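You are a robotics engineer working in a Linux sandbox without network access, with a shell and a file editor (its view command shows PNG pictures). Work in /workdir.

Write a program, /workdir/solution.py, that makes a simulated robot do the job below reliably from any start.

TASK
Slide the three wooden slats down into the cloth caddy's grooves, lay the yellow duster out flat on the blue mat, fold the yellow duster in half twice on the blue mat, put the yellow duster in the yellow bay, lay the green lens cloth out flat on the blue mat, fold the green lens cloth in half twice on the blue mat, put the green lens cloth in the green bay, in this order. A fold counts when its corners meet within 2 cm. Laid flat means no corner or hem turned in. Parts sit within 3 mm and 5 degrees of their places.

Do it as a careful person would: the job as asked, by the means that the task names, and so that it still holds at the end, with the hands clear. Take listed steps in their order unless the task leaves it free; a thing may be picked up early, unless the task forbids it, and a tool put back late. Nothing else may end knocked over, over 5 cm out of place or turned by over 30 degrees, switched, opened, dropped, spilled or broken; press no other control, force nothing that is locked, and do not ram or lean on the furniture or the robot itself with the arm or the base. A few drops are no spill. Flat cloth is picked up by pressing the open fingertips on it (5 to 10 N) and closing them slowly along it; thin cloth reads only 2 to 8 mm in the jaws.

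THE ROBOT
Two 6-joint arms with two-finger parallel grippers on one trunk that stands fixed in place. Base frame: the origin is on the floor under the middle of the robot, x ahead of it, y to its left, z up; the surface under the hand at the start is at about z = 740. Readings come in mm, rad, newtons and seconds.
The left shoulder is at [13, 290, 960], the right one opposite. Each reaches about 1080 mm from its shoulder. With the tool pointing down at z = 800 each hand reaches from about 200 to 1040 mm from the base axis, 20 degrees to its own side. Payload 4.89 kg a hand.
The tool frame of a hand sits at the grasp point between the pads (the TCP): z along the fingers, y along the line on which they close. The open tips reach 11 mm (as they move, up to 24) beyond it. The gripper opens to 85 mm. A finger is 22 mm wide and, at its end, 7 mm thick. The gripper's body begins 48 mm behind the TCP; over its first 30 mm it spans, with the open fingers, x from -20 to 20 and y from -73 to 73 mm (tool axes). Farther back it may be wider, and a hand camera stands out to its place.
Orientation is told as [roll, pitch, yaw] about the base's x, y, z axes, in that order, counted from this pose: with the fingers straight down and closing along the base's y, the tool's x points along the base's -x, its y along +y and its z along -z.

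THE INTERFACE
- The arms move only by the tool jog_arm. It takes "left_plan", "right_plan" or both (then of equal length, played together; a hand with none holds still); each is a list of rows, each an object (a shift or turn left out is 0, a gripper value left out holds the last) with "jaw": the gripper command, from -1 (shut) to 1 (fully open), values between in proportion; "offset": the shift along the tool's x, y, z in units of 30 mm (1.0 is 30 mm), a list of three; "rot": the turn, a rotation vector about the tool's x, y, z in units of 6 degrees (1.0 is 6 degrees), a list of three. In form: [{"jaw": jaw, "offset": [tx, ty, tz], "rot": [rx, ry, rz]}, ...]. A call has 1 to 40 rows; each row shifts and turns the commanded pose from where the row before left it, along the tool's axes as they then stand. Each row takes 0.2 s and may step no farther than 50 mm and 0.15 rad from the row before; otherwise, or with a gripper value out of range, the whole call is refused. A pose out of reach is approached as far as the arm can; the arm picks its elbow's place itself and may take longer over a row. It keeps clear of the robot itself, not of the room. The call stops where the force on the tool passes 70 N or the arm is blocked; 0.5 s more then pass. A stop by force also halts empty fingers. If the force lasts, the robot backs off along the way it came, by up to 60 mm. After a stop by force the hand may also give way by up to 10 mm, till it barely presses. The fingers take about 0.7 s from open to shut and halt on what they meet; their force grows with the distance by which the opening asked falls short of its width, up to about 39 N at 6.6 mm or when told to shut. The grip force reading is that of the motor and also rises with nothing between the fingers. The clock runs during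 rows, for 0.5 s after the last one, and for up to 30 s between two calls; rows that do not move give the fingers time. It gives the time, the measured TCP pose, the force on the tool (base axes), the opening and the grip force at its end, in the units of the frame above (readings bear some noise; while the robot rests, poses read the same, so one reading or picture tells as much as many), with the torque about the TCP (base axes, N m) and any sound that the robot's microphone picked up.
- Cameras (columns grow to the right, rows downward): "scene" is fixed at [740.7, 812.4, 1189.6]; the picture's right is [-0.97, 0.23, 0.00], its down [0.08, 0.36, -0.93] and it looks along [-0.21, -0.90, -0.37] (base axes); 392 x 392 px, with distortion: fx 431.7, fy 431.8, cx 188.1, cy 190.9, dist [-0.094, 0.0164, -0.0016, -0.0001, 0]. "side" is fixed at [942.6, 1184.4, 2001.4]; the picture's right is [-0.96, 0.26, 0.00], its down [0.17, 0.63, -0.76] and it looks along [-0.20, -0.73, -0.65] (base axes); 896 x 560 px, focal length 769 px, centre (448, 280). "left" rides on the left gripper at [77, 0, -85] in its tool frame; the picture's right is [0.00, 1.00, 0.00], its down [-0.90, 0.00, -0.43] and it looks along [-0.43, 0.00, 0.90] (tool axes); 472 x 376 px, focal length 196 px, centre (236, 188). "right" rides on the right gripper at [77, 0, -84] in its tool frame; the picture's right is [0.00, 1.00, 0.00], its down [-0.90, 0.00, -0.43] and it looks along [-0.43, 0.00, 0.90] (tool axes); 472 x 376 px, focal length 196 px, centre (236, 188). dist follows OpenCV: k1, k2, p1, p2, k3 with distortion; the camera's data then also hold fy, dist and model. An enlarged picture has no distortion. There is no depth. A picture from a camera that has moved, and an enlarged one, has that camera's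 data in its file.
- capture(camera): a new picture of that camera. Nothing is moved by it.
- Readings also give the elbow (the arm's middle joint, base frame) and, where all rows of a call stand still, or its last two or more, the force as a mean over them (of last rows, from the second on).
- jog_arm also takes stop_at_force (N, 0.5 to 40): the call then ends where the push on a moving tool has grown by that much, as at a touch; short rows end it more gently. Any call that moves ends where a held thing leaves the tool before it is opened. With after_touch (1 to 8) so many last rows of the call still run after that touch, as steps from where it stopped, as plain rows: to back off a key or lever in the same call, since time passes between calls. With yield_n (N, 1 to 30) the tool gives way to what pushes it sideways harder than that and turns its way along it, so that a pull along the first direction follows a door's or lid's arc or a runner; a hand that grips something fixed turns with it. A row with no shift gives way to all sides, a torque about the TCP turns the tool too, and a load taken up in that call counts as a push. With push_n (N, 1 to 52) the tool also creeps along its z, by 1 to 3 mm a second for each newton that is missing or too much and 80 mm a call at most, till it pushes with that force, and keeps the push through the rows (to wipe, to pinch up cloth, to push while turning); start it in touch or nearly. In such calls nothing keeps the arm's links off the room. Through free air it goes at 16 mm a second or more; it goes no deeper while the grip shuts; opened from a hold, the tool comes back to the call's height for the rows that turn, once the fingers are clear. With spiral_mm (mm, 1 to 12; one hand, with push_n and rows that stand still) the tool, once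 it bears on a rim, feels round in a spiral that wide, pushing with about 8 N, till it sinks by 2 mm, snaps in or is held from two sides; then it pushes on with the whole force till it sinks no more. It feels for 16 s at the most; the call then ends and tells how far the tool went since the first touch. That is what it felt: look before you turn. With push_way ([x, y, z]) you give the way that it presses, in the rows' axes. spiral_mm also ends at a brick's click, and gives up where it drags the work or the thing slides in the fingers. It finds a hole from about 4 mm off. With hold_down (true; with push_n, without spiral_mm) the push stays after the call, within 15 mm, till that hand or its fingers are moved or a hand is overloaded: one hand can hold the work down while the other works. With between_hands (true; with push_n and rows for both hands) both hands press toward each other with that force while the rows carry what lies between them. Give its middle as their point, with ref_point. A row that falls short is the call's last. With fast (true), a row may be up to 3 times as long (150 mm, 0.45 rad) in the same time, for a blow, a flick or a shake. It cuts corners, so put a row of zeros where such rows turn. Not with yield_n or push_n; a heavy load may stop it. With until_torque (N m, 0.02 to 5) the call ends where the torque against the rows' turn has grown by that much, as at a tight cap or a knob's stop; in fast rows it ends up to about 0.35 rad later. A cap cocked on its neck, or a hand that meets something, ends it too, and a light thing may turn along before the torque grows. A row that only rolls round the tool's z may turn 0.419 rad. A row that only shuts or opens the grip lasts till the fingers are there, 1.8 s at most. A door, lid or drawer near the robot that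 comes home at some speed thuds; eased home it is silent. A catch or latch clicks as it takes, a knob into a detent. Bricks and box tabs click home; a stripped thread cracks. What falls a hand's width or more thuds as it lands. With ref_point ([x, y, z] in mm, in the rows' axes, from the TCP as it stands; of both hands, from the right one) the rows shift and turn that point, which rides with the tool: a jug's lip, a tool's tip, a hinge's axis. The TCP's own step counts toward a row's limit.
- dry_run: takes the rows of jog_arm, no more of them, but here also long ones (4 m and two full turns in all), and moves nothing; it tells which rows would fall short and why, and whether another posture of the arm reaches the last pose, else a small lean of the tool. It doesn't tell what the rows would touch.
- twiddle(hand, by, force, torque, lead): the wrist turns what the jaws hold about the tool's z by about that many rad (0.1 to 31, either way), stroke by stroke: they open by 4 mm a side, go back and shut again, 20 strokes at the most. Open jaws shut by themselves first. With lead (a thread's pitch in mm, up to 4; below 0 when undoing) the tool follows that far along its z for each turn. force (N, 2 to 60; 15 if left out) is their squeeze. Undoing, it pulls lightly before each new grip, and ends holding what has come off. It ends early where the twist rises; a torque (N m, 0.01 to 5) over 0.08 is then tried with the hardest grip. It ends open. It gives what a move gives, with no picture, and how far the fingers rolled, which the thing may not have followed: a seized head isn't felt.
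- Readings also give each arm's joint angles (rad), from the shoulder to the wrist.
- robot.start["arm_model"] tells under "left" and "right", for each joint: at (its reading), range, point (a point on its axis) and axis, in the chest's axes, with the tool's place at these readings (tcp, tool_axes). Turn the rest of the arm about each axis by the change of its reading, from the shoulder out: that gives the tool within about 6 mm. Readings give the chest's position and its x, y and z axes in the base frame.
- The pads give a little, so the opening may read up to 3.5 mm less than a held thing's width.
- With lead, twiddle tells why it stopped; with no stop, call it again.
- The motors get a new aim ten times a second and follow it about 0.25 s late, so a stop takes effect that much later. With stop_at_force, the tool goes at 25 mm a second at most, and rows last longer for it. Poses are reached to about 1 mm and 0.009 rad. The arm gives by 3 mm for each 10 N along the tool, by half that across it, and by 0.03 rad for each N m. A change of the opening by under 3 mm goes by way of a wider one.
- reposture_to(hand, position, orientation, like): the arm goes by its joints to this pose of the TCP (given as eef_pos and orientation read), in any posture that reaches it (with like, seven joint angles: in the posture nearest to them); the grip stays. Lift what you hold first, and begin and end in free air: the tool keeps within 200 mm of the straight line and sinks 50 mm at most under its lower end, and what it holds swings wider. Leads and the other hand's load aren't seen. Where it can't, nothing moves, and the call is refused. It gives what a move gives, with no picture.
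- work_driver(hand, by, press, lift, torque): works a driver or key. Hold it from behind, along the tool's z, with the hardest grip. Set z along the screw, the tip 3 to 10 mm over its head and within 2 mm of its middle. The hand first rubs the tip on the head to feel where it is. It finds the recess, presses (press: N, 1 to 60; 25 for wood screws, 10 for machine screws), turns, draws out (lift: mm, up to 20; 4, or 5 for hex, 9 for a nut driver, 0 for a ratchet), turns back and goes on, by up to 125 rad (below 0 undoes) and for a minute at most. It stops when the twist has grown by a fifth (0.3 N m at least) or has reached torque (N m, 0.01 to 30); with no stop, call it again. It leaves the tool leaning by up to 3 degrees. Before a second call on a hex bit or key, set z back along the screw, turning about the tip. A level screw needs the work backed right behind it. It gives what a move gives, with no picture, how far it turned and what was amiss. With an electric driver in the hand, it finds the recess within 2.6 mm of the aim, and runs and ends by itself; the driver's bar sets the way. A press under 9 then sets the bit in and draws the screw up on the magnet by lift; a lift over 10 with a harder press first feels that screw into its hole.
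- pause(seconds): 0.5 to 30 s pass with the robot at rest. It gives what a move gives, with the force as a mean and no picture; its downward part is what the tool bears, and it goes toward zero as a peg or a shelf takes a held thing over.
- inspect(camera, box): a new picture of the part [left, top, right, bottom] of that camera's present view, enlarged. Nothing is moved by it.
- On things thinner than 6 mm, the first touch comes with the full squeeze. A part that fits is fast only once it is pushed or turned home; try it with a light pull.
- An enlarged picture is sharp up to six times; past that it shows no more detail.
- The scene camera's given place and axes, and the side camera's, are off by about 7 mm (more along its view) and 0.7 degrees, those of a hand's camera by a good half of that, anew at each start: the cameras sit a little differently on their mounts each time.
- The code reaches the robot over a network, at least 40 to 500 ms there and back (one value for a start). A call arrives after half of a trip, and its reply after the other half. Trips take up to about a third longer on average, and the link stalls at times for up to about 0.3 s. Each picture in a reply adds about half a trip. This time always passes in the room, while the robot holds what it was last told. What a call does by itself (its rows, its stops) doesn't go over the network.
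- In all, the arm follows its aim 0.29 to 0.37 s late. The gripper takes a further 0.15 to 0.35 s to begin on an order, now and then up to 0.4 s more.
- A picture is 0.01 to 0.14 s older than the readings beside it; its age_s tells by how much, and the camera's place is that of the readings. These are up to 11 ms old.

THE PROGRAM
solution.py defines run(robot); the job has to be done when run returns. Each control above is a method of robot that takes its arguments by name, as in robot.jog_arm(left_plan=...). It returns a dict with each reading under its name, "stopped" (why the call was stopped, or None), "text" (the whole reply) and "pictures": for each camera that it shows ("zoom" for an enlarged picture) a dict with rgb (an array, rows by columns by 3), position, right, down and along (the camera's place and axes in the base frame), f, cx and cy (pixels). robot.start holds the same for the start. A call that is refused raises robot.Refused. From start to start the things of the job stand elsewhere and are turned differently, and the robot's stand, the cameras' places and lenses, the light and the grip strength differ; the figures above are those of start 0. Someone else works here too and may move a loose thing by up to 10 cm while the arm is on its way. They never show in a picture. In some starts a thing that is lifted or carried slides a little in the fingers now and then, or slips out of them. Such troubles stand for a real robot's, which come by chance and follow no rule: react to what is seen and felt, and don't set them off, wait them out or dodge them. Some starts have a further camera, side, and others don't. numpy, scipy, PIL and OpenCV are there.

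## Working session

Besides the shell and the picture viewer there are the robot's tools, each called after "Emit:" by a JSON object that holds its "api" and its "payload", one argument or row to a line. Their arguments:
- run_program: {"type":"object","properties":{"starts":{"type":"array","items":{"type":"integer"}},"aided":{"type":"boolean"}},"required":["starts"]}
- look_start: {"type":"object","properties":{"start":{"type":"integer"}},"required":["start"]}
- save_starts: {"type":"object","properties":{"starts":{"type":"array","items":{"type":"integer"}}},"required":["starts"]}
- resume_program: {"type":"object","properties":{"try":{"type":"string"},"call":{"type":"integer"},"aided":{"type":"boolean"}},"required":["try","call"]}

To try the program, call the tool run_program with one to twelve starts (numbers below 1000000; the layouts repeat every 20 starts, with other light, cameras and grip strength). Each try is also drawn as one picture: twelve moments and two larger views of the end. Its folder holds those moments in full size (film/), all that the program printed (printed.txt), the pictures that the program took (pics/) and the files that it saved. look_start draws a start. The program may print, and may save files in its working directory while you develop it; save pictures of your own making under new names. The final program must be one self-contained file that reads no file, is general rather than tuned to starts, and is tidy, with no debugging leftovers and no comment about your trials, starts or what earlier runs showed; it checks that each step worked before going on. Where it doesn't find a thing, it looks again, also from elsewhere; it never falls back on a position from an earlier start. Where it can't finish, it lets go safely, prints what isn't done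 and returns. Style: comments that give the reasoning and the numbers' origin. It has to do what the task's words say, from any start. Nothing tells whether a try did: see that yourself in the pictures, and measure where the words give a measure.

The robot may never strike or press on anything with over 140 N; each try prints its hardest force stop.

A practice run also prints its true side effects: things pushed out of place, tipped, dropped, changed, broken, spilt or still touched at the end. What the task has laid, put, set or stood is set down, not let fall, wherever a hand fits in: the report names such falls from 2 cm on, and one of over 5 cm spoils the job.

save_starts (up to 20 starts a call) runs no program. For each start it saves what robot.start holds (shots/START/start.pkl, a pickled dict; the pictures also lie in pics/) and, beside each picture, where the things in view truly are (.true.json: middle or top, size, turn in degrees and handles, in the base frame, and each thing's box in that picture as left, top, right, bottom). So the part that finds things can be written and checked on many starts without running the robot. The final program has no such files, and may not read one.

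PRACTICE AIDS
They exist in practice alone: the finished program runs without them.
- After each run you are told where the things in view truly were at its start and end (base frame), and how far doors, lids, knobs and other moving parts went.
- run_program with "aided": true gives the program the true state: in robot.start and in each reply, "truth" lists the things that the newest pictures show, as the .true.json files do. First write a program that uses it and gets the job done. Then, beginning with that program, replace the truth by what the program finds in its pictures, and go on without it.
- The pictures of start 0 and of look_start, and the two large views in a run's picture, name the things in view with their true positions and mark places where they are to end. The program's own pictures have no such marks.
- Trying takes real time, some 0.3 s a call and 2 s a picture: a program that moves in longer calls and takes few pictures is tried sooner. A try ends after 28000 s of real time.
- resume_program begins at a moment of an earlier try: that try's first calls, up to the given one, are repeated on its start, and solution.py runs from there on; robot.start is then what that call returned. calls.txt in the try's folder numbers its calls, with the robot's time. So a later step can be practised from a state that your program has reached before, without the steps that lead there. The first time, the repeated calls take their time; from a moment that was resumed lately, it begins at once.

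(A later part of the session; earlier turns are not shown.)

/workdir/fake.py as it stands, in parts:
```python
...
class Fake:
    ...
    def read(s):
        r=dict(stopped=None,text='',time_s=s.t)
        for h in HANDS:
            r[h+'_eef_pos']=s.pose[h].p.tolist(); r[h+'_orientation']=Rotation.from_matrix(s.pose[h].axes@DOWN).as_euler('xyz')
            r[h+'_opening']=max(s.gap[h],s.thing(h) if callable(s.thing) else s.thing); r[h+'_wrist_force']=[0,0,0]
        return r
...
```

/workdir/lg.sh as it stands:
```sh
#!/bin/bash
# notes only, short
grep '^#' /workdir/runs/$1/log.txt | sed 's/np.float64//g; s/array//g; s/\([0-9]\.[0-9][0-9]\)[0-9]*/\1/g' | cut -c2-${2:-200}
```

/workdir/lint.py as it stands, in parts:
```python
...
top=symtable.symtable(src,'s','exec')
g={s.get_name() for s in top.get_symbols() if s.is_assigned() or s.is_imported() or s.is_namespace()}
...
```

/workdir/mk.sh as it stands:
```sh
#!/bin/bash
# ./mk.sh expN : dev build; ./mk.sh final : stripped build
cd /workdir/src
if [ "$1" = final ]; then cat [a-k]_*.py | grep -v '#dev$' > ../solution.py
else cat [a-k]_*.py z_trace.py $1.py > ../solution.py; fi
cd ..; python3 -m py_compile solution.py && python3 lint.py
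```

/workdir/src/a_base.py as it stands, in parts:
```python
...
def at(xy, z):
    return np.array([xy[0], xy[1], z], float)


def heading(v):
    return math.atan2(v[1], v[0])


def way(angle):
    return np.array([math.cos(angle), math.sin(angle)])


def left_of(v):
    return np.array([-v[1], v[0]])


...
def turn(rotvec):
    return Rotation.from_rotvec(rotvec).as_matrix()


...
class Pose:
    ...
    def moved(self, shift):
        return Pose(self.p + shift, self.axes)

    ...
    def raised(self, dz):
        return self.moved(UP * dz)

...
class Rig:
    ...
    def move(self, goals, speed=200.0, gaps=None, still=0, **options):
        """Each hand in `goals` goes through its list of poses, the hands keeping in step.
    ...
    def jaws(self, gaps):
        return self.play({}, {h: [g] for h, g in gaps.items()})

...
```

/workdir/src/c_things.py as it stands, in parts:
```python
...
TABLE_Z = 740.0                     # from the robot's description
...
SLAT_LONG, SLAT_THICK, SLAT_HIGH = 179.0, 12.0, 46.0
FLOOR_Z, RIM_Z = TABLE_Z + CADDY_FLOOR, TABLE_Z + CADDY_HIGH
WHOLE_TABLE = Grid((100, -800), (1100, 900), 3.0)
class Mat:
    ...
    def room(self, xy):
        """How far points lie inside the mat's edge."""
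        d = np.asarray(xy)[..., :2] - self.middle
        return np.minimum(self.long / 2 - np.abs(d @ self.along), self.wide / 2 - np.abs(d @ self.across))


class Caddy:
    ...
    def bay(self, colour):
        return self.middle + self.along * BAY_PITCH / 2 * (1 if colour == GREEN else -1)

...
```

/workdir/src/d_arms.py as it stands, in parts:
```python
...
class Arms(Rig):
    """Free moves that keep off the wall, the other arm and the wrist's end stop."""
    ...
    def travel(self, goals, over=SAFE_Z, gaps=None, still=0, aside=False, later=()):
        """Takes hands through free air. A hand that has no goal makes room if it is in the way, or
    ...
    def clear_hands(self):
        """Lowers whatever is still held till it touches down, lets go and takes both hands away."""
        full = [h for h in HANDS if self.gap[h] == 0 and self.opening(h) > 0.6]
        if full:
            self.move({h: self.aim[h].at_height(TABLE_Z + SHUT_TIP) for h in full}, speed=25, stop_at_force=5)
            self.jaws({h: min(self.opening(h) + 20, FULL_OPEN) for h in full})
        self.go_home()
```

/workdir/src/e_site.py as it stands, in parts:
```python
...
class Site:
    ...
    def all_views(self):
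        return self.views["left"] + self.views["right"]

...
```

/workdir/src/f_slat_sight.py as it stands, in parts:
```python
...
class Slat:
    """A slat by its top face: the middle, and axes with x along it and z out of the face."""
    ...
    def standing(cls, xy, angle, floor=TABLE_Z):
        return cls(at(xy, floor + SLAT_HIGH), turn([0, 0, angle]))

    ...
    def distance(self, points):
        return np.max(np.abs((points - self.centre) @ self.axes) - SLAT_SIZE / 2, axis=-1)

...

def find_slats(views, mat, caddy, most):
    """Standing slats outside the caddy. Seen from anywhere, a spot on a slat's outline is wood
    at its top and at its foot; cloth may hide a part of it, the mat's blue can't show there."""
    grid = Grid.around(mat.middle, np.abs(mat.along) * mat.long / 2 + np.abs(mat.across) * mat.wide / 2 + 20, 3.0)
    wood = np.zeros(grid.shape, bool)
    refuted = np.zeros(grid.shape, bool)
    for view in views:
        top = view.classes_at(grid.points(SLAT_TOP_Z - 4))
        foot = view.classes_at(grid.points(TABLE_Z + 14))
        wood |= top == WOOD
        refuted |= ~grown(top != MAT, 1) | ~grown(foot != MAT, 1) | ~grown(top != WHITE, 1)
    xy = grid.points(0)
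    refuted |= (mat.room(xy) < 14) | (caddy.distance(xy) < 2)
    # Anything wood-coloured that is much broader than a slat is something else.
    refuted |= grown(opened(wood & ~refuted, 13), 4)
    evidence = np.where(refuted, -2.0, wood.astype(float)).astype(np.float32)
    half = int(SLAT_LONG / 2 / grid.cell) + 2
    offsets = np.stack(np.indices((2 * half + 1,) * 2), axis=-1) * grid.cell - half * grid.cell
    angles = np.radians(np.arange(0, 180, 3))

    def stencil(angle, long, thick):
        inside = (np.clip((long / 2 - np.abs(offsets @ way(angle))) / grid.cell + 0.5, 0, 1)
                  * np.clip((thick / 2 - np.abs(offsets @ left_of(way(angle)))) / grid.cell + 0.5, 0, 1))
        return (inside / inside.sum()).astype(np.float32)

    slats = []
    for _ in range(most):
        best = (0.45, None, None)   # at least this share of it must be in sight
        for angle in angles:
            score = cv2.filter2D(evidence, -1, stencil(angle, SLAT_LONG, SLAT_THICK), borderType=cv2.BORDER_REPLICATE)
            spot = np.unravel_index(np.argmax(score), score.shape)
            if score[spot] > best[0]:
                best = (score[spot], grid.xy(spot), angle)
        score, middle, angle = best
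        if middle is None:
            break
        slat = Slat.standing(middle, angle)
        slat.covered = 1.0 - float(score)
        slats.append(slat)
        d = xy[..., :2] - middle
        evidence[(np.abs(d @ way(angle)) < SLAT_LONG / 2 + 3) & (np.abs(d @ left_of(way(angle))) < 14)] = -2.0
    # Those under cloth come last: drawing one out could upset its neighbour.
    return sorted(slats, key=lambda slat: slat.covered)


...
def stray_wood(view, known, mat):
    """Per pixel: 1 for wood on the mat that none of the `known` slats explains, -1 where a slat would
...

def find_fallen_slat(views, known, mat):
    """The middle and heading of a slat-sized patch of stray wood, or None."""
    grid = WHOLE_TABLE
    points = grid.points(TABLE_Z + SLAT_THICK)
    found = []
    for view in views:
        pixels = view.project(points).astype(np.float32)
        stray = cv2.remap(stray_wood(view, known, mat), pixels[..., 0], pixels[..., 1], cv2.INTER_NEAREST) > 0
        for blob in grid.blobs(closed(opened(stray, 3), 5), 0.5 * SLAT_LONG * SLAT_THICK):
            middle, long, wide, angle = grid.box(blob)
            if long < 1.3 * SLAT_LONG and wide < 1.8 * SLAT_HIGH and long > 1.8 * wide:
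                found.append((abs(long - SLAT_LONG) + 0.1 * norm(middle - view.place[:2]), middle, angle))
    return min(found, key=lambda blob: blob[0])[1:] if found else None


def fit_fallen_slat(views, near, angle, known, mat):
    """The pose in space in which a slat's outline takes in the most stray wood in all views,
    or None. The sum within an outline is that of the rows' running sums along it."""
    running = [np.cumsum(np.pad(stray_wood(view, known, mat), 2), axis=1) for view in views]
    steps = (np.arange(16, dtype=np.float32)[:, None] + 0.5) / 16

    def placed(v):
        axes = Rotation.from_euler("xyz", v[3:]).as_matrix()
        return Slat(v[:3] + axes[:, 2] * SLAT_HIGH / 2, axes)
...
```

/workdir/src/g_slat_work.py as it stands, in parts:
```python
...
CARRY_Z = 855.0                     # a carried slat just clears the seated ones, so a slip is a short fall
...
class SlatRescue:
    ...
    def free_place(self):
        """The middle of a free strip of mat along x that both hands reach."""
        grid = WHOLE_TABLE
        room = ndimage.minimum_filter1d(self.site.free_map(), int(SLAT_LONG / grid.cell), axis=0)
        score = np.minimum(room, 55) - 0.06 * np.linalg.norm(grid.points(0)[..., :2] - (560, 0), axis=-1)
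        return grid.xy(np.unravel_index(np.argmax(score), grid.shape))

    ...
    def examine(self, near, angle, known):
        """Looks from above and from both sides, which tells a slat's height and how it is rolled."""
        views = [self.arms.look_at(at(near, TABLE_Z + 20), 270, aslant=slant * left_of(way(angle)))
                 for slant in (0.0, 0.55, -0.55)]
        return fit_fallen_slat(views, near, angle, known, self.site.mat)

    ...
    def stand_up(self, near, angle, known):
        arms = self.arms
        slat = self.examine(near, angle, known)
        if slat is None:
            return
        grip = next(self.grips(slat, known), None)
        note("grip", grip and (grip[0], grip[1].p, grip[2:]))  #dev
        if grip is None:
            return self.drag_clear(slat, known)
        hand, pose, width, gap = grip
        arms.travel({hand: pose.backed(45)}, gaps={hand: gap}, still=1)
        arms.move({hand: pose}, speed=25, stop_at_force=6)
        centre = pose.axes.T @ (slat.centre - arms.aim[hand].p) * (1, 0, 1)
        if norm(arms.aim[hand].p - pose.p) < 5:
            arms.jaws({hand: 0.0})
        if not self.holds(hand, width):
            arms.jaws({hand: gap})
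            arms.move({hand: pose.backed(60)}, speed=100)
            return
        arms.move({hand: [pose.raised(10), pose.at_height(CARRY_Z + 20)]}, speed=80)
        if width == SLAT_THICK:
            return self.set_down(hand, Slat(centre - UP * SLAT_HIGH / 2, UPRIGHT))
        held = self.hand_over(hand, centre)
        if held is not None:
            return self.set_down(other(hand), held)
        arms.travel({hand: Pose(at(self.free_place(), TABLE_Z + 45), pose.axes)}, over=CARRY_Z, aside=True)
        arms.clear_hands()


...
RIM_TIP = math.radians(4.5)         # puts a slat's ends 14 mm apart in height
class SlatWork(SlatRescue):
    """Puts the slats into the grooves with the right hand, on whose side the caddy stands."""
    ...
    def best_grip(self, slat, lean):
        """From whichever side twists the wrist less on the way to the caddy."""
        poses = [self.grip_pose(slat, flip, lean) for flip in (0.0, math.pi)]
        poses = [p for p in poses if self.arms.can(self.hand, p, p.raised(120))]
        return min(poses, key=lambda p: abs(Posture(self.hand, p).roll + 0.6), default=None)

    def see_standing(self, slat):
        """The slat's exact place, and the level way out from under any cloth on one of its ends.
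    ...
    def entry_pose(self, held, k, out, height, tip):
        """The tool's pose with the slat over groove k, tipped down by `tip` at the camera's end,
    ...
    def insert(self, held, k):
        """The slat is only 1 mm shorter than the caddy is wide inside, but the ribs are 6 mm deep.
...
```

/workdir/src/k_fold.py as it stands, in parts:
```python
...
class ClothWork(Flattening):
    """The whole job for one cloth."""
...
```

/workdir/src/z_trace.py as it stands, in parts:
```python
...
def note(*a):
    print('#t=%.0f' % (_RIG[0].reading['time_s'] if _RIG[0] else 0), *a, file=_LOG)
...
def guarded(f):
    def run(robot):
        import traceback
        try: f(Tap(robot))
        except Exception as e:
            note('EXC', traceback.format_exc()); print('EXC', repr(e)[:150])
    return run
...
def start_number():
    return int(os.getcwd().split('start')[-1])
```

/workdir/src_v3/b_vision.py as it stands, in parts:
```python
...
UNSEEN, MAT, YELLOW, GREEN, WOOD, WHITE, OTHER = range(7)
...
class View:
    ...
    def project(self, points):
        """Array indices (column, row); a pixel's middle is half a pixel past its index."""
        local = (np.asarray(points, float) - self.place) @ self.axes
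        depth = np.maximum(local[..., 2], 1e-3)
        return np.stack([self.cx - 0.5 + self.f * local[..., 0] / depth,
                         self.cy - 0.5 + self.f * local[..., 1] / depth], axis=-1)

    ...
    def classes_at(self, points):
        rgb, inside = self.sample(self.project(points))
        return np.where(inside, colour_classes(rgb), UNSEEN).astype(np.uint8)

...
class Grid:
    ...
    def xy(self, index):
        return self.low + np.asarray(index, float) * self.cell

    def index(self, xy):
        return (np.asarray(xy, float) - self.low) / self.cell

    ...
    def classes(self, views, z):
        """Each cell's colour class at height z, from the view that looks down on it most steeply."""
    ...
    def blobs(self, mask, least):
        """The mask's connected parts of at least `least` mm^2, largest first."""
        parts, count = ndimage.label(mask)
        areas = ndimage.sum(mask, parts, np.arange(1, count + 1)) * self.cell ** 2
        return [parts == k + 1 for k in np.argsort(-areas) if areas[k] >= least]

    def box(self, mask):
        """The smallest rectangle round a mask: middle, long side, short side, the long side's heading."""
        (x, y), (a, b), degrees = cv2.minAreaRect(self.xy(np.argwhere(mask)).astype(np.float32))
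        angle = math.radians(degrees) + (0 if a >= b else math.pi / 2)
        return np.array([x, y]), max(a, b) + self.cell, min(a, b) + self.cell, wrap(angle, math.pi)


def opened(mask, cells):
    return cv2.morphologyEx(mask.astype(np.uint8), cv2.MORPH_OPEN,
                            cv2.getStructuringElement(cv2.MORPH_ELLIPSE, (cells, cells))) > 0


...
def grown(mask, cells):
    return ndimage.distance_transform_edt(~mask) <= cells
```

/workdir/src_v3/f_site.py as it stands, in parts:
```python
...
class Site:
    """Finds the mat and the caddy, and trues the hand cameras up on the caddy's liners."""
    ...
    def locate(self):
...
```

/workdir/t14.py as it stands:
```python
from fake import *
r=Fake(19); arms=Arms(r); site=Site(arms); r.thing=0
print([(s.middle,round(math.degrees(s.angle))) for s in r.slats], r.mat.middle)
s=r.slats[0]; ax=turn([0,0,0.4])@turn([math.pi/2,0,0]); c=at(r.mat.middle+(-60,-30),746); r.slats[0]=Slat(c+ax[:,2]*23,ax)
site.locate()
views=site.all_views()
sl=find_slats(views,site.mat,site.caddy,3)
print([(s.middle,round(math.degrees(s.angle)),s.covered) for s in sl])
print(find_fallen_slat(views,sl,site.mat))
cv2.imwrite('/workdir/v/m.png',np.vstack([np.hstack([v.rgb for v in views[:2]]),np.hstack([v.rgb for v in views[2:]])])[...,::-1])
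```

View /workdir/v/m.png

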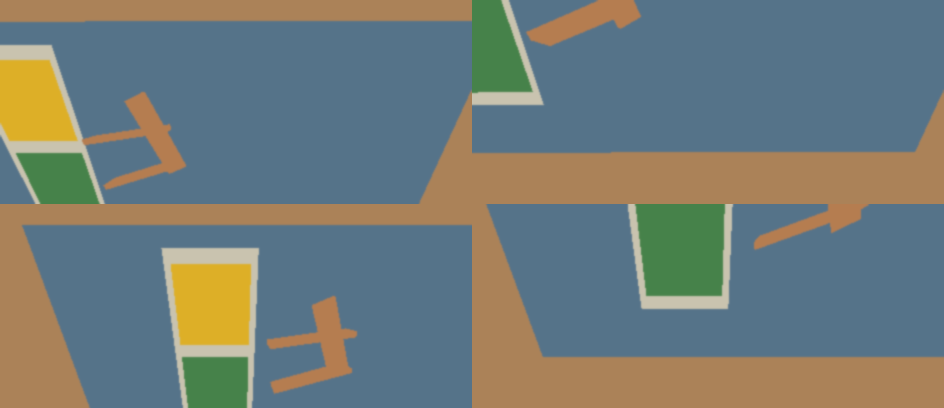

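```bash
cd /workdir; python3 - <<'EOF'
import re
p='src/f_slat_sight.py'; s=open(p).read()
old=s[s.index('def find_fallen_slat'):s.index('def fit_fallen_slat')]
new='''def find_fallen_slat(views, known, mat):
    """The middle and heading of the strip that holds the most stray wood, or None. Slats that touch
    make one patch, but a patch that is much broader than a slat is something else."""
    grid = WHOLE_TABLE
    points = grid.points(TABLE_Z + SLAT_THICK)
    best = (0.3, None)              # at least this share of the strip
    for view in views:
        pixels = view.project(points).astype(np.float32)
        stray = cv2.remap(stray_wood(view, known, mat), pixels[..., 0], pixels[..., 1], cv2.INTER_NEAREST) > 0
        stray = opened(stray, 3) & ~grown(opened(stray, 31), 12)
        share, middle, angle = best_strip(grid, stray.astype(np.float32), 25, 10)
        best = max(best, (share, (middle, angle)), key=lambda pair: pair[0])
    return best[1]


'''
s=s.replace(old,new)
old=s[s.index('    half = int(SLAT_LONG / 2 / grid.cell) + 2'):s.index('        slat = Slat.standing(middle, angle)')]
new='''    slats = []
    for _ in range(most):
        score, middle, angle = best_strip(grid, evidence, SLAT_THICK, 3)
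        if score < 0.45:            # at least this share of it must be in sight
            break
'''
s=s.replace(old,new)
s=s.replace('''def find_slats(views''','''def best_strip(grid, evidence, wide, degrees):
    """The strip of a slat's length with the highest mean evidence: that mean, its middle and its heading."""
    half = int(SLAT_LONG / 2 / grid.cell) + 2
    offsets = (np.stack(np.indices((2 * half + 1,) * 2), axis=-1) - half) * grid.cell
    strips = []
    for angle in np.radians(np.arange(0, 180, degrees)):
        inside = (np.clip((SLAT_LONG / 2 - np.abs(offsets @ way(angle))) / grid.cell + 0.5, 0, 1)
                  * np.clip((wide / 2 - np.abs(offsets @ left_of(way(angle)))) / grid.cell + 0.5, 0, 1))
        score = cv2.filter2D(evidence, -1, np.float32(inside / inside.sum()), borderType=cv2.BORDER_REPLICATE)
        spot = np.unravel_index(np.argmax(score), score.shape)
        strips.append((float(score[spot]), grid.xy(spot), angle))
    return max(strips, key=lambda strip: strip[0])


def find_slats(views''')
s=s.replace("slat.covered = 1.0 - float(score)","slat.covered = 1.0 - score")
open(p,'w').write(s)
EOF
cat > src/exp16.py <<'EOF'
def run(robot):
    arms = Arms(robot); site = Site(arms); site.locate()
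    n = start_number(); w = SlatWork(site)
    views = site.all_views(); sl = find_slats(views, site.mat, site.caddy, 3)
    note('slats', [(s.middle[:2], round(math.degrees(s.angle)), round(s.covered, 2)) for s in sl], 'fallen', find_fallen_slat(views, sl, site.mat))
    mode = {0: 'mat', 3: 'entry', 5: 'bay', 6: 'rim', 7: 'beside', 8: 'cloth'}.get(n % 20)
    count = [0]; insert = w.insert
    def dropping(held, k):
        count[0] += 1
        if not mode or count[0] != (1 if mode in ('beside', 'cloth') else 2): return insert(held, k)
        pose = w.entry_pose(held, k, 3, RIM_Z + 25, RIM_TIP); c = site.caddy
        if mode == 'mat': pose = Pose(at(w.free_place(), 830), pose.axes @ turn([0.6, 0, 0]))
        if mode == 'entry': pose = pose.moved(at(c.along * 8, 0))
        if mode == 'bay': pose = Pose(at(c.bay(YELLOW), 850), pose.axes @ turn([0, 0, 0.6]) @ turn([0.5, 0, 0]))
        if mode == 'rim': pose = Pose(pose.p + at(c.across * np.sign(c.across[1]) * 110 + c.along * 50, 10), pose.axes)
        if mode == 'beside': pose = Pose(arms.aim['right'].p + (-50, 0, 10), arms.aim['right'].axes @ turn([0, 0, 0.3]))
        if mode == 'cloth':
            y = ClothWork(site, YELLOW); g = WHOLE_TABLE
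            m = (g.classes(views, TABLE_Z + 8) == YELLOW) & (c.distance(g.points(0)) > 0) & (site.mat.room(g.points(0)) > 0)
            pose = Pose(at(g.box(g.blobs(opened(m, 5), 3000)[0])[0], 850), pose.axes @ turn([0.3, 0, 0]))
        arms.travel({'right': pose}, over=CARRY_Z); arms.jaws({'right': 50.0}); note('DROPPED', mode)
        arms.move({'right': arms.aim['right'].raised(50)})
        return False
    w.insert = dropping
    w.run()
    arms.clear_hands()
    print('slats done')
run = guarded(run)
EOF
./mk.sh exp16; python3 t14.py 2>&1 | head -3; sed -i 's/(-60,-30),746/(80,130),746/' t13.py; python3 t13.py 19 f;  grep '^#' /tmp/fk/log.txt | cut -c1-200
```

```text
unused globals []
unknown attrs ['hand']
unused attrs ['above', 'apply', 'dropping', 'loss', 'misfit', 'mix', 'nips_at', 'offer', 'outlines', 'placed', 'wood_within']
2336 lines; longest 162
[ WARN:0@10.399] global loadsave.cpp:1063 imwrite_ Unsupported depth image for selected encoder is fallbacked to CV_8U.
[(array([303.,  49., 786.]), 48), (array([403., -38., 786.]), -82), (array([496., -25., 786.]), -73)] [470.  50.]
[(array([495.5, -26.5, 786. ]), 108, 0.0)]
19 caddy err [-0.1 -0.1] t 29.1
#t=29 calibrated right [ 434.9 -250.1] 0.01 [0.  0.9 1. ] [ 0.3 -0.  -0. ] 0.33
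#t=29 calibrated left [ 434.9 -250.1] 0.01 [0.4 1.3 1.1] [ 0.2 -0.  -0.1] 0.27
#t=36 picked 0.0 [-0.  0.  0.] [-1.  0. -0.]
#t=40 caddy [ 435.3 -250.5] 0.02 0.09
#t=40 held (array([ 0.,  0., -0.]), array([-0., -0.,  0.]))
#t=47 seat 1 -5.0
#t=62 fallen [358.5  29.9 766.4] [-11.4  -1.7  23.3] -0.59 []
#t=66 caddy [ 434.9 -248.7] 0.07 0.53
#t=66 empty [0, -1]
#t=80 picked 0.0 [-0.  0.  0.] [-1.1  0.   0. ]
#t=84 caddy [ 434.9 -250.5] 0.05 0.29
#t=84 held (array([ 0. , -0.1, -0. ]), array([ 0. ,  0. , -0.2]))
#t=91 seat 0 -5.0
#t=109 caddy [ 434.8 -248.9] 0.2 0.64
#t=113 caddy [ 434.9 -248.8] -0.04 0.58
#t=113 empty [-1]
#t=134 caddy [ 434.9 -249.4] 0.02 0.46
#t=134 empty [-1]
#t=155 caddy [ 434.9 -249.6] 0.09 0.58
#t=155 empty [-1]
#t=176 caddy [ 434.9 -249.5] 0.22 0.63
#t=179 caddy [ 434.9 -249.3] 0.01 0.43
#t=179 empty [-1]
#t=200 caddy [ 434.9 -249.5] 0.08 0.53
#t=200 empty [-1]
#t=221 caddy [ 434.9 -249.4] 0.21 0.63
#t=225 caddy [ 434.9 -249.3] 0.01 0.43
#t=225 empty [-1]
#t=246 caddy [ 434.9 -249.5] 0.08 0.53
#t=246 empty [-1]
#t=267 caddy [ 434.9 -249.4] 0.21 0.63
#t=271 caddy [ 434.9 -249.3] 0.01 0.43
#t=271 empty [-1]
#t=292 caddy [ 434.9 -249.5] 0.08 0.53
#t=292 empty [-1]
#t=312 caddy [ 434.9 -249.4] 0.21 0.63
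#t=316 caddy [ 434.9 -249.3] 0.01 0.43
#t=316 empty [-1]
#t=337 caddy [ 434.9 -249.5] 0.08 0.53
#t=337 empty [-1]Traceback (most recent call last):
  File "/workdir/t13.py", line 29, in <module>
    slat_test(int(sys.argv[1]))
    ~~~~~~~~~^^^^^^^^^^^^^^^^^^
  File "/workdir/t13.py", line 27, in slat_test
    w.run()
    ~~~~~^^
  File "/workdir/solution.py", line 1154, in run
    raise Trouble(f"{len(empty)} of the grooves stayed empty")
solution.Trouble: 1 of the grooves stayed empty
```

```bash
cd /workdir; cat > t14.py <<'EOF'
from fake import *
r=Fake(19); arms=Arms(r); site=Site(arms); r.thing=0
s=r.slats[0]; ax=turn([0,0,0.4])@turn([math.pi/2,0,0]); c=at(r.mat.middle+(80,130),746); r.slats[0]=Slat(c+ax[:,2]*23,ax)
print([(s.centre,round(math.degrees(s.angle))) for s in r.slats], r.mat.middle)
site.locate()
views=site.all_views()
sl=find_slats(views,site.mat,site.caddy,3)
print([(s.middle,round(math.degrees(s.angle)),s.covered) for s in sl])
print(find_fallen_slat(views,sl,site.mat))
w=SlatWork(site)
for s in sl: print(w.best_grip(s,0.) is not None, w.see_standing(s))
t=time.time(); f=w.examine(*find_fallen_slat(views,sl[:2],site.mat),sl[:2]); print(f and (f.centre,f.axes),time.time()-t)
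EOF
python3 t14.py; grep '^#' /tmp/fk/log.txt | cut -c1-200
```

```text
[(array([550., 180., 746.]), 23), (array([403., -38., 763.]), -82), (array([496., -25., 763.]), -73)] [470.  50.]
[(array([495.5, -26.5, 786. ]), 108, 0.0), (array([402.5, -41.5, 786. ]), 99, 0.009904921054840088), (array([546.5, 168.5, 786. ]), 21, 0.02474313974380493)]
(array([547., 193.]), np.float64(0.3490658503988659))
True (<solution.Slat object at 0x7f1e5c55ff50>, array([-0.,  0.,  0.]))
True (<solution.Slat object at 0x7f1e5c55fd90>, array([-0.,  0.,  0.]))
True (<solution.Slat object at 0x7f1e5c55fe00>, array([0., 0., 0.]))
(array([550.1, 179.9, 746.1]), array([[ 0.9,  0. ,  0.4],
       [ 0.4,  0. , -0.9],
       [-0. ,  1. ,  0. ]])) 6.406391143798828
#t=29 calibrated right [ 434.9 -250.1] 0.01 [0.  0.9 1. ] [ 0.3 -0.  -0. ] 0.33
#t=29 calibrated left [ 434.9 -250.1] 0.01 [0.4 1.3 1.1] [ 0.2 -0.  -0.1] 0.27
#t=45 fallen [550.1 179.9 746.1] [89.9  0.1 23. ] 0.99 []
```

```bash
cd /workdir; python3 - <<'EOF'
p='src/g_slat_work.py'; s=open(p).read()
s=s.replace('''        if slat is None:
            return None
        ends = slat.middle''','''        if slat is None:
            return None
        # A slat that lies flat shows wood beside what would be its top.
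        line = slat.middle + np.outer(np.linspace(-70, 70, 15), slat.axes[:, 0])
        beside = np.array([line + side * 17 * slat.axes[:, 1] for side in (1, -1)])
        if (view.classes_at(beside) == WOOD).mean(axis=1).max() > 0.5:
            return None
        ends = slat.middle''')
open(p,'w').write(s)
EOF
./mk.sh exp16;  python3 t13.py 19 f;  grep '^#' /tmp/fk/log.txt | cut -c1-200 | head -30
```

```text
unused globals []
unknown attrs ['hand']
unused attrs ['above', 'apply', 'dropping', 'loss', 'misfit', 'mix', 'nips_at', 'offer', 'outlines', 'placed', 'wood_within']
2341 lines; longest 162
19 caddy err [-0.1 -0.1] t 29.1
#t=29 calibrated right [ 434.9 -250.1] 0.01 [0.  0.9 1. ] [ 0.3 -0.  -0. ] 0.33
#t=29 calibrated left [ 434.9 -250.1] 0.01 [0.4 1.3 1.1] [ 0.2 -0.  -0.1] 0.27
#t=36 picked 0.0 [-0.  0.  0.] [-1.  0. -0.]
#t=40 caddy [ 435.3 -250.5] 0.02 0.09
#t=40 held (array([ 0.,  0., -0.]), array([-0., -0.,  0.]))
#t=47 seat 1 -5.0
#t=62 fallen [358.5  29.9 766.4] [-11.4  -1.7  23.3] -0.59 []
#t=66 caddy [ 434.9 -248.7] 0.07 0.53
#t=66 empty [0, -1]
#t=80 picked 0.0 [-0.  0.  0.] [-1.1  0.   0. ]
#t=84 caddy [ 434.9 -250.5] 0.05 0.29
#t=84 held (array([ 0. , -0.1, -0. ]), array([ 0. ,  0. , -0.2]))
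#t=91 seat 0 -5.0
#t=106 fallen [549.6 179.8 746.3] [89.9  0.1 23.1] 0.99 []
#t=106 grip ('left', array([600.2, 201.3, 762.8]), (np.float64(46.0), np.float64(68.0)))
#t=117 handover left [559.   1. 855.] 52
#t=142 caddy [ 434.8 -248.9] 0.2 0.64
#t=146 caddy [ 434.9 -248.8] -0.04 0.58
#t=146 empty [-1]
#t=160 picked -0.3 [ 0. -0.  0.] None
#t=165 caddy [ 435.1 -249.7] -0.0 0.09
#t=165 held None
#t=171 seat -1 -5.0
#t=177 caddy [ 434.9 -249. ] -0.03 0.69
#t=181 caddy [ 434.9 -249.3] 0.0 0.42
#t=181 empty [-1]
#t=193 fallen [ 246.8 -248.   755.5] [ 0. -0. 90.] 0.89 []
#t=193 grip None
#t=209 caddy [ 434.9 -249.5] 0.08 0.53
#t=209 empty [-1]Traceback (most recent call last):
  File "/workdir/t13.py", line 29, in <module>
    slat_test(int(sys.argv[1]))
    ~~~~~~~~~^^^^^^^^^^^^^^^^^^
  File "/workdir/t13.py", line 27, in slat_test
    w.run()
    ~~~~~^^
  File "/workdir/solution.py", line 1154, in run
    raise Trouble(f"{len(empty)} of the grooves stayed empty")
solution.Trouble: 1 of the grooves stayed empty
```

Emit:
{"api": "run_program", "payload": {
  "starts": [119,101,102,104,110,117,100,103,105,106,107,108],
  "aided": true
}}

```text
start 119: the program ran to its end; ended at 133 s after 80 calls; force stops 0; side effects: none; picture: runs/028_start119/film.png
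truly, at the start (base frame, mm): cloth caddy middle [435.0, -250.0, 760.0], turned -90.0 degrees; caddy slat middle [303.0, 49.0, 763.0], turned 48.0 degrees; caddy slat middle [403.0, -38.0, 763.0], turned -82.0 degrees; caddy slat middle [496.0, -25.0, 763.0], turned -73.0 degrees; yellow duster middle [356.0, 213.0, 755.0]; blue mat top [470.0, 50.0, 740.0], turned 90.0 degrees; yellow bay top [341.0, -250.0, 744.0], turned 0.0 degrees; green lens cloth middle [392.0, -487.0, 756.0]; green bay top [529.0, -250.0, 744.0], turned 0.0 degrees
truly, at the end (base frame, mm): cloth caddy middle [435.0, -248.0, 760.0], turned -90.0 degrees; caddy slat middle [435.0, -248.0, 767.0], turned -89.0 degrees; caddy slat middle [247.0, -250.0, 767.0], turned -90.0 degrees; caddy slat middle [623.0, -247.0, 767.0], turned -90.0 degrees; yellow duster middle [356.0, 212.0, 754.0]; blue mat top [470.0, 50.0, 740.0], turned 90.0 degrees; yellow bay top [341.0, -249.0, 744.0], turned 0.0 degrees; green lens cloth middle [392.0, -487.0, 756.0]; green bay top [529.0, -247.0, 744.0], turned 0.0 degrees
slats done

start 101: the program ran to its end; ended at 173 s after 82 calls; force stops 0; side effects: none; picture: runs/028_start101/film.png
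truly, at the start (base frame, mm): cloth caddy middle [675.0, -200.0, 760.0], turned -91.0 degrees; caddy slat middle [531.0, 82.0, 763.0], turned -120.0 degrees; caddy slat middle [659.0, 37.0, 763.0], turned -116.0 degrees; caddy slat middle [820.0, 39.0, 763.0], turned -131.0 degrees; yellow duster middle [605.0, 215.0, 756.0]; blue mat top [720.0, 50.0, 740.0], turned 90.0 degrees; yellow bay top [581.0, -199.0, 744.0], turned -1.0 degrees; green lens cloth middle [642.0, -486.0, 756.0]; green bay top [769.0, -201.0, 744.0], turned -1.0 degrees
truly, at the end (base frame, mm): cloth caddy middle [676.0, -195.0, 760.0], turned -91.0 degrees; caddy slat middle [676.0, -195.0, 767.0], turned 89.0 degrees; caddy slat middle [864.0, -199.0, 767.0], turned 89.0 degrees; caddy slat middle [488.0, -192.0, 767.0], turned 89.0 degrees; yellow duster middle [603.0, 214.0, 755.0]; blue mat top [720.0, 50.0, 740.0], turned 90.0 degrees; yellow bay top [582.0, -194.0, 744.0], turned -1.0 degrees; green lens cloth middle [642.0, -486.0, 756.0]; green bay top [770.0, -197.0, 744.0], turned -1.0 degrees
slats done

start 102: the program ran to its end; ended at 142 s after 78 calls; force stops 0; side effects: none; picture: runs/028_start102/film.png
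truly, at the start (base frame, mm): cloth caddy middle [540.0, -180.0, 760.0], turned -89.0 degrees; caddy slat middle [426.0, 74.0, 763.0], turned -88.0 degrees; caddy slat middle [481.0, 122.0, 763.0], turned 89.0 degrees; caddy slat middle [565.0, 75.0, 763.0], turned 111.0 degrees; yellow duster middle [454.0, 265.0, 756.0]; blue mat top [570.0, 100.0, 740.0], turned 90.0 degrees; yellow bay top [446.0, -182.0, 744.0], turned 1.0 degrees; green lens cloth middle [492.0, -437.0, 756.0]; green bay top [634.0, -179.0, 744.0], turned 1.0 degrees
truly, at the end (base frame, mm): cloth caddy middle [541.0, -178.0, 760.0], turned -89.0 degrees; caddy slat middle [541.0, -178.0, 767.0], turned 91.0 degrees; caddy slat middle [354.0, -181.0, 767.0], turned -89.0 degrees; caddy slat middle [730.0, -174.0, 767.0], turned 91.0 degrees; yellow duster middle [454.0, 262.0, 754.0]; blue mat top [570.0, 100.0, 740.0], turned 90.0 degrees; yellow bay top [447.0, -179.0, 744.0], turned 1.0 degrees; green lens cloth middle [492.0, -437.0, 756.0]; green bay top [635.0, -176.0, 744.0], turned 1.0 degrees
slats done

start 104: the program ran to its end; ended at 168 s after 84 calls; force stops 0; side effects: none; picture: runs/028_start104/film.png
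truly, at the start (base frame, mm): cloth caddy middle [426.0, -172.0, 760.0], turned -91.0 degrees; caddy slat middle [611.0, 12.0, 763.0], turned 10.0 degrees; caddy slat middle [298.0, 120.0, 763.0], turned 83.0 degrees; caddy slat middle [531.0, 108.0, 763.0], turned 174.0 degrees; yellow duster middle [354.0, 266.0, 755.0]; blue mat top [470.0, 100.0, 740.0], turned 90.0 degrees; yellow bay top [332.0, -170.0, 744.0], turned -1.0 degrees; green lens cloth middle [392.0, -437.0, 756.0]; green bay top [520.0, -173.0, 744.0], turned -1.0 degrees
truly, at the end (base frame, mm): cloth caddy middle [425.0, -170.0, 760.0], turned -91.0 degrees; caddy slat middle [613.0, -174.0, 767.0], turned -91.0 degrees; caddy slat middle [237.0, -167.0, 767.0], turned -91.0 degrees; caddy slat middle [425.0, -171.0, 767.0], turned 89.0 degrees; yellow duster middle [353.0, 265.0, 755.0]; blue mat top [470.0, 100.0, 740.0], turned 90.0 degrees; yellow bay top [331.0, -168.0, 744.0], turned -1.0 degrees; green lens cloth middle [392.0, -437.0, 756.0]; green bay top [519.0, -172.0, 744.0], turned -1.0 degrees; red t-shirt middle [556.0, 581.0, 774.0]
slats done

start 110: the program ran to its end; ended at 136 s after 79 calls; force stops 0; side effects: none; picture: runs/028_start110/film.png
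truly, at the start (base frame, mm): cloth caddy middle [498.0, -216.0, 760.0], turned -89.0 degrees; caddy slat middle [599.0, -83.0, 763.0], turned -1.0 degrees; caddy slat middle [323.0, 125.0, 763.0], turned -115.0 degrees; caddy slat middle [503.0, 83.0, 763.0], turned 148.0 degrees; yellow duster middle [409.0, 218.0, 759.0]; blue mat top [520.0, 50.0, 740.0], turned 90.0 degrees; yellow bay top [404.0, -217.0, 744.0], turned 1.0 degrees; green lens cloth middle [442.0, -487.0, 756.0]; green bay top [592.0, -215.0, 744.0], turned 1.0 degrees
truly, at the end (base frame, mm): cloth caddy middle [500.0, -215.0, 760.0], turned -89.0 degrees; caddy slat middle [500.0, -215.0, 767.0], turned -89.0 degrees; caddy slat middle [312.0, -217.0, 767.0], turned 91.0 degrees; caddy slat middle [688.0, -212.0, 767.0], turned 91.0 degrees; yellow duster middle [408.0, 216.0, 756.0]; blue mat top [520.0, 50.0, 740.0], turned 90.0 degrees; yellow bay top [406.0, -216.0, 744.0], turned 1.0 degrees; green lens cloth middle [442.0, -487.0, 756.0]; green bay top [594.0, -214.0, 744.0], turned 1.0 degrees
slats done

start 117: the program ran to its end; ended at 141 s after 80 calls; force stops 0; side effects: none; picture: runs/028_start117/film.png
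truly, at the start (base frame, mm): cloth caddy middle [452.0, -163.0, 760.0], turned -89.0 degrees; caddy slat middle [340.0, 86.0, 763.0], turned -90.0 degrees; caddy slat middle [421.0, 128.0, 763.0], turned 117.0 degrees; caddy slat middle [571.0, 24.0, 763.0], turned -26.0 degrees; yellow duster middle [355.0, 267.0, 759.0]; blue mat top [470.0, 100.0, 740.0], turned 90.0 degrees; yellow bay top [358.0, -165.0, 744.0], turned 1.0 degrees; green lens cloth middle [392.0, -437.0, 756.0]; green bay top [546.0, -161.0, 744.0], turned 1.0 degrees
truly, at the end (base frame, mm): cloth caddy middle [453.0, -162.0, 760.0], turned -89.0 degrees; caddy slat middle [265.0, -166.0, 767.0], turned 91.0 degrees; caddy slat middle [454.0, -162.0, 767.0], turned 91.0 degrees; caddy slat middle [641.0, -158.0, 767.0], turned -89.0 degrees; yellow duster middle [353.0, 261.0, 753.0]; blue mat top [470.0, 100.0, 740.0], turned 90.0 degrees; yellow bay top [359.0, -164.0, 744.0], turned 1.0 degrees; green lens cloth middle [392.0, -437.0, 756.0]; green bay top [547.0, -160.0, 744.0], turned 1.0 degrees; red t-shirt middle [556.0, 581.0, 774.0]
slats done

start 100: the program ran to its end; ended at 116 s after 58 calls; force stops 0; side effects: caddy slat0 is still touched; picture: runs/028_start100/film.png
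truly, at the start (base frame, mm): cloth caddy middle [635.0, -200.0, 760.0], turned -90.0 degrees; caddy slat middle [497.0, 8.0, 763.0], turned -134.0 degrees; caddy slat middle [701.0, 105.0, 763.0], turned 88.0 degrees; caddy slat middle [633.0, 29.0, 763.0], turned 88.0 degrees; yellow duster middle [554.0, 263.0, 754.0]; blue mat top [670.0, 100.0, 740.0], turned 90.0 degrees; yellow bay top [541.0, -200.0, 744.0], turned 0.0 degrees; green lens cloth middle [592.0, -437.0, 756.0]; green bay top [729.0, -200.0, 744.0], turned 0.0 degrees
truly, at the end (base frame, mm): cloth caddy middle [636.0, -199.0, 760.0], turned -90.0 degrees; caddy slat middle [427.0, -309.0, 1063.0], turned 180.0 degrees; caddy slat middle [824.0, -198.0, 767.0], turned 90.0 degrees; caddy slat middle [633.0, 29.0, 763.0], turned 88.0 degrees; yellow duster middle [554.0, 263.0, 754.0]; blue mat top [670.0, 100.0, 740.0], turned 90.0 degrees; yellow bay top [542.0, -199.0, 744.0], turned 0.0 degrees; green lens cloth middle [592.0, -437.0, 756.0]; green bay top [730.0, -198.0, 744.0], turned 0.0 degrees
EXC Trouble('a free move was stopped: a pose was out of reach')

start 103: the program ran to its end; ended at 254 s after 142 calls; force stops 0; side effects: none; picture: runs/028_start103/film.png
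truly, at the start (base frame, mm): cloth caddy middle [460.0, -223.0, 760.0], turned -89.0 degrees; caddy slat middle [342.0, 32.0, 763.0], turned 82.0 degrees; caddy slat middle [452.0, 9.0, 763.0], turned -101.0 degrees; caddy slat middle [613.0, -10.0, 763.0], turned -82.0 degrees; yellow duster middle [404.0, 213.0, 754.0]; blue mat top [520.0, 50.0, 740.0], turned 90.0 degrees; yellow bay top [366.0, -225.0, 744.0], turned 1.0 degrees; green lens cloth middle [442.0, -487.0, 756.0]; green bay top [554.0, -222.0, 744.0], turned 1.0 degrees
truly, at the end (base frame, mm): cloth caddy middle [458.0, -222.0, 760.0], turned -89.0 degrees; caddy slat middle [270.0, -225.0, 767.0], turned -89.0 degrees; caddy slat middle [646.0, -220.0, 767.0], turned 91.0 degrees; caddy slat middle [458.0, -223.0, 767.0], turned -89.0 degrees; yellow duster middle [404.0, 213.0, 754.0]; blue mat top [520.0, 50.0, 740.0], turned 90.0 degrees; yellow bay top [364.0, -224.0, 744.0], turned 1.0 degrees; green lens cloth middle [442.0, -487.0, 756.0]; green bay top [552.0, -221.0, 744.0], turned 1.0 degrees; red t-shirt middle [606.0, 531.0, 774.0]
slats done

start 105: the program ran to its end; ended at 603 s after 278 calls; force stops 0; side effects: none; picture: runs/028_start105/film.png
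truly, at the start (base frame, mm): cloth caddy middle [421.0, -184.0, 760.0], turned -91.0 degrees; caddy slat middle [308.0, 53.0, 763.0], turned 140.0 degrees; caddy slat middle [407.0, 28.0, 763.0], turned -91.0 degrees; caddy slat middle [490.0, 63.0, 763.0], turned 104.0 degrees; yellow duster middle [354.0, 263.0, 754.0]; blue mat top [470.0, 100.0, 740.0], turned 90.0 degrees; yellow bay top [327.0, -182.0, 744.0], turned -1.0 degrees; green lens cloth middle [392.0, -437.0, 756.0]; green bay top [515.0, -186.0, 744.0], turned -1.0 degrees
truly, at the end (base frame, mm): cloth caddy middle [422.0, -184.0, 760.0], turned -91.0 degrees; caddy slat middle [302.0, -164.0, 767.0], turned 47.0 degrees; caddy slat middle [407.0, 28.0, 763.0], turned -91.0 degrees; caddy slat middle [610.0, -189.0, 767.0], turned 89.0 degrees; yellow duster middle [354.0, 263.0, 754.0]; blue mat top [470.0, 100.0, 740.0], turned 90.0 degrees; yellow bay top [328.0, -182.0, 744.0], turned -1.0 degrees; green lens cloth middle [392.0, -437.0, 756.0]; green bay top [516.0, -186.0, 744.0], turned -1.0 degrees; orange t-shirt middle [773.0, 598.0, 764.0]; red t-shirt middle [556.0, 581.0, 774.0]
EXC Trouble('2 of the grooves stayed empty')

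start 106: the program ran to its end; ended at 274 s after 130 calls; force stops 0; side effects: none; picture: runs/028_start106/film.png
truly, at the start (base frame, mm): cloth caddy middle [435.0, -200.0, 760.0], turned -90.0 degrees; caddy slat middle [283.0, -9.0, 763.0], turned -131.0 degrees; caddy slat middle [584.0, 99.0, 763.0], turned 97.0 degrees; caddy slat middle [431.0, 5.0, 763.0], turned 73.0 degrees; yellow duster middle [354.0, 263.0, 754.0]; blue mat top [470.0, 100.0, 740.0], turned 90.0 degrees; yellow bay top [341.0, -200.0, 744.0], turned 0.0 degrees; green lens cloth middle [392.0, -437.0, 756.0]; green bay top [529.0, -200.0, 744.0], turned 0.0 degrees
truly, at the end (base frame, mm): cloth caddy middle [440.0, -197.0, 760.0], turned -90.0 degrees; caddy slat middle [628.0, -198.0, 767.0], turned 90.0 degrees; caddy slat middle [252.0, -196.0, 767.0], turned 90.0 degrees; caddy slat middle [440.0, -196.0, 767.0], turned -90.0 degrees; yellow duster middle [354.0, 263.0, 754.0]; blue mat top [470.0, 100.0, 740.0], turned 90.0 degrees; yellow bay top [346.0, -196.0, 744.0], turned 0.0 degrees; green lens cloth middle [392.0, -437.0, 756.0]; green bay top [534.0, -197.0, 744.0], turned 0.0 degrees; red t-shirt middle [556.0, 581.0, 774.0]
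slats done

start 107: the program ran to its end; ended at 191 s after 122 calls; force stops 0; side effects: none; picture: runs/028_start107/film.png
truly, at the start (base frame, mm): cloth caddy middle [532.0, -201.0, 760.0], turned -90.0 degrees; caddy slat middle [404.0, 54.0, 763.0], turned 106.0 degrees; caddy slat middle [494.0, 43.0, 763.0], turned -80.0 degrees; caddy slat middle [652.0, 94.0, 763.0], turned 3.0 degrees; yellow duster middle [454.0, 263.0, 754.0]; blue mat top [570.0, 100.0, 740.0], turned 90.0 degrees; yellow bay top [438.0, -202.0, 744.0], turned 0.0 degrees; green lens cloth middle [492.0, -437.0, 756.0]; green bay top [626.0, -201.0, 744.0], turned 0.0 degrees
truly, at the end (base frame, mm): cloth caddy middle [531.0, -199.0, 760.0], turned -90.0 degrees; caddy slat middle [343.0, -200.0, 767.0], turned 91.0 degrees; caddy slat middle [719.0, -199.0, 767.0], turned -90.0 degrees; caddy slat middle [531.0, -200.0, 767.0], turned -90.0 degrees; yellow duster middle [454.0, 263.0, 754.0]; blue mat top [570.0, 100.0, 740.0], turned 90.0 degrees; yellow bay top [437.0, -200.0, 744.0], turned 0.0 degrees; green lens cloth middle [492.0, -437.0, 756.0]; green bay top [625.0, -199.0, 744.0], turned 0.0 degrees; red t-shirt middle [656.0, 581.0, 774.0]
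slats done

start 108: the program ran to its end; ended at 257 s after 129 calls; force stops 0; side effects: none; picture: runs/028_start108/film.png
truly, at the start (base frame, mm): cloth caddy middle [520.0, -157.0, 760.0], turned -91.0 degrees; caddy slat middle [393.0, 73.0, 763.0], turned 116.0 degrees; caddy slat middle [581.0, 75.0, 763.0], turned 176.0 degrees; caddy slat middle [640.0, -6.0, 763.0], turned -13.0 degrees; yellow duster middle [454.0, 263.0, 754.0]; blue mat top [570.0, 100.0, 740.0], turned 90.0 degrees; yellow bay top [426.0, -155.0, 744.0], turned -1.0 degrees; green lens cloth middle [492.0, -437.0, 756.0]; green bay top [614.0, -159.0, 744.0], turned -1.0 degrees
truly, at the end (base frame, mm): cloth caddy middle [520.0, -153.0, 760.0], turned -91.0 degrees; caddy slat middle [332.0, -150.0, 767.0], turned 89.0 degrees; caddy slat middle [520.0, -154.0, 767.0], turned 89.0 degrees; caddy slat middle [708.0, -157.0, 767.0], turned -91.0 degrees; yellow duster middle [451.0, 265.0, 749.0]; blue mat top [570.0, 100.0, 740.0], turned 90.0 degrees; yellow bay top [426.0, -152.0, 744.0], turned -1.0 degrees; green lens cloth middle [492.0, -437.0, 756.0]; green bay top [614.0, -155.0, 744.0], turned -1.0 degrees; red t-shirt middle [656.0, 581.0, 774.0]
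slats done
```

```bash
cd /workdir; for s in 100 101 104 103 106; do echo == $s; ./lg.sh 028_start$s 230 | grep -v 'calibrated\|caddy \|held'; done
```

```text
== 100
t=35 slats [(([699.5, 105.5]), 87, 0.0), (([498.5,   9.5]), 45, 0.01), (([633.5,  30.5]), 87, 0.12)] fallen None
t=52 picked 0.0 [0. 0. 0.] [-0.1  1.  -0. ]
t=68 seat 1 0.0
t=85 picked 0.0 [0. 0. 0.] [ 0.2 -0.1  0. ]
t=92 STOP right hand out of reach, approached as far as the arm can: row 15 (row 15: joint 3 at its end (1 is at the shoulder); short by 6.0 mm and 0.03 rad)
t=92 TRAVEL STOPPED a pose was out of reach
t=95 STOP right hand out of reach, approached as far as the arm can: row 1 (row 1: joint 3 at its end (1 is at the shoulder); short by 20.0 mm and 0.0 rad)
t=101 STOP right hand out of reach, approached as far as the arm can: row 12 (row 12: joint 3 at its end (1 is at the shoulder); short by 38.0 mm and 0.12 rad)
t=101 TRAVEL STOPPED a pose was out of reach
t=110 STOP right hand out of reach, approached as far as the arm can: row 12 (row 12: joint 3 at its end (1 is at the shoulder); short by 37.0 mm and 0.12 rad)
t=110 TRAVEL STOPPED a pose was out of reach
t=115 EXC Traceback (most recent call last):
== 101
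t=40 slats [(([657.5,  36.5]), 66, 0.01), (([528.5,  81.5]), 60, 0.02), (([816.5,  36.5]), 51, 0.2)] fallen None
t=61 picked 0.0 [0. 0. 0.] [-0.2 -0.9  0. ]
t=81 seat 1 -0.2
t=100 picked 0.0 [0. 0. 0.] [-0.  -0.7  0. ]
t=121 seat 0 -0.3
t=139 picked 0.0 [0. 0. 0.] [-0.3 -0.2 -0. ]
t=160 seat -1 0.0
t=166 empty []
== 104
t=38 slats [(([609.5,  12.5]), 9, 0.0), (([528.5, 108.5]), 174, 0.01), (([297.5, 117.5]), 84, 0.03)] fallen (([715., 604.]), (1.57))
t=60 picked 0.0 [0. 0. 0.] [-0.1  0.4  0. ]
t=80 seat 1 -0.2
t=96 picked 0.0 [-0.  0.  0.] [0.5 0.3 0. ]
t=115 seat 0 0.0
t=134 picked 0.0 [0. 0. 0.] [ 0.9  0.6 -0. ]
t=156 seat -1 -0.1
t=162 empty []
== 103
t=32 slats [(([450.5,   9.5]), 78, 0.01), (([612.5,  -8.5]), 99, 0.05), (([342.5,  36.5]), 81, 0.06)] fallen (([766., 553.]), (1.57))
t=51 picked 0.0 [0. 0. 0.] [-0.6  0.8  0. ]
t=69 seat 1 -0.3
t=82 picked 0.0 [-0.  0.  0.] [ 0.5 -0.5  0. ]
t=88 DROPPED entry
t=98 proud -3.5
t=99 empty [0, -1]
t=118 fallen [ 493.6 -222.4  749.6] [93.1  0.2 90.9] 0.92 [([342.0, 32.0, 763.0], 82.0, 0), ([648.0, -221.0, 767.0], 91.0, 0), ([493.0, -223.0, 750.0], -89.0, 90)]
t=118 grip ('right', ([ 495.3, -277.3,  766.4]), ((46.0), (68.0)))
t=132 handover right [559.   1. 855.] 52
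t=166 proud -5.0
t=168 empty [0, -1]
t=186 picked 0.0 [0. 0. 0.] [ 0.5 -0.1  0. ]
t=202 seat 0 0.0
t=218 picked 0.0 [0. 0. 0.] [0.8 1.2 0. ]
t=236 seat -1 3.3
t=244 proud -0.29
t=249 empty []
== 106
t=38 slats [(([285.5,  -8.5]), 51, 0.01), (([432.5,   6.5]), 72, 0.03), (([585.5,  99.5]), 96, 0.07)] fallen (([718., 604.]), (1.57))
t=60 picked 0.0 [0. 0. 0.] [ 0.2 -0.6  0. ]
t=81 seat 1 -0.4
t=100 picked 0.0 [0. 0. 0.] [-1.2 -0.9  0. ]
t=110 DROPPED rim
t=114 empty [0, -1]
t=138 fallen [510.6 -58.7 771.1] [89.6 16.4 84.7] 0.94 [([625.0, -199.0, 767.0], 90.0, 0), ([584.0, 99.0, 763.0], 97.0, 0), ([509.0, -58.0, 772.0], -95.0, 88)]
t=138 grip ('right', ([515.8,  -2.6, 767.7]), ((46.0), (68.0)))
t=154 handover right [436.  85. 855.] 51
t=186 empty [0, -1]
t=210 picked 0.0 [0. 0. 0.] [-0.2 -0.  -0. ]
t=227 seat 0 -0.1
t=242 picked 0.0 [-0.  0.  0.] [0.4 1.1 0. ]
t=261 seat -1 -0.4
t=268 empty []
```

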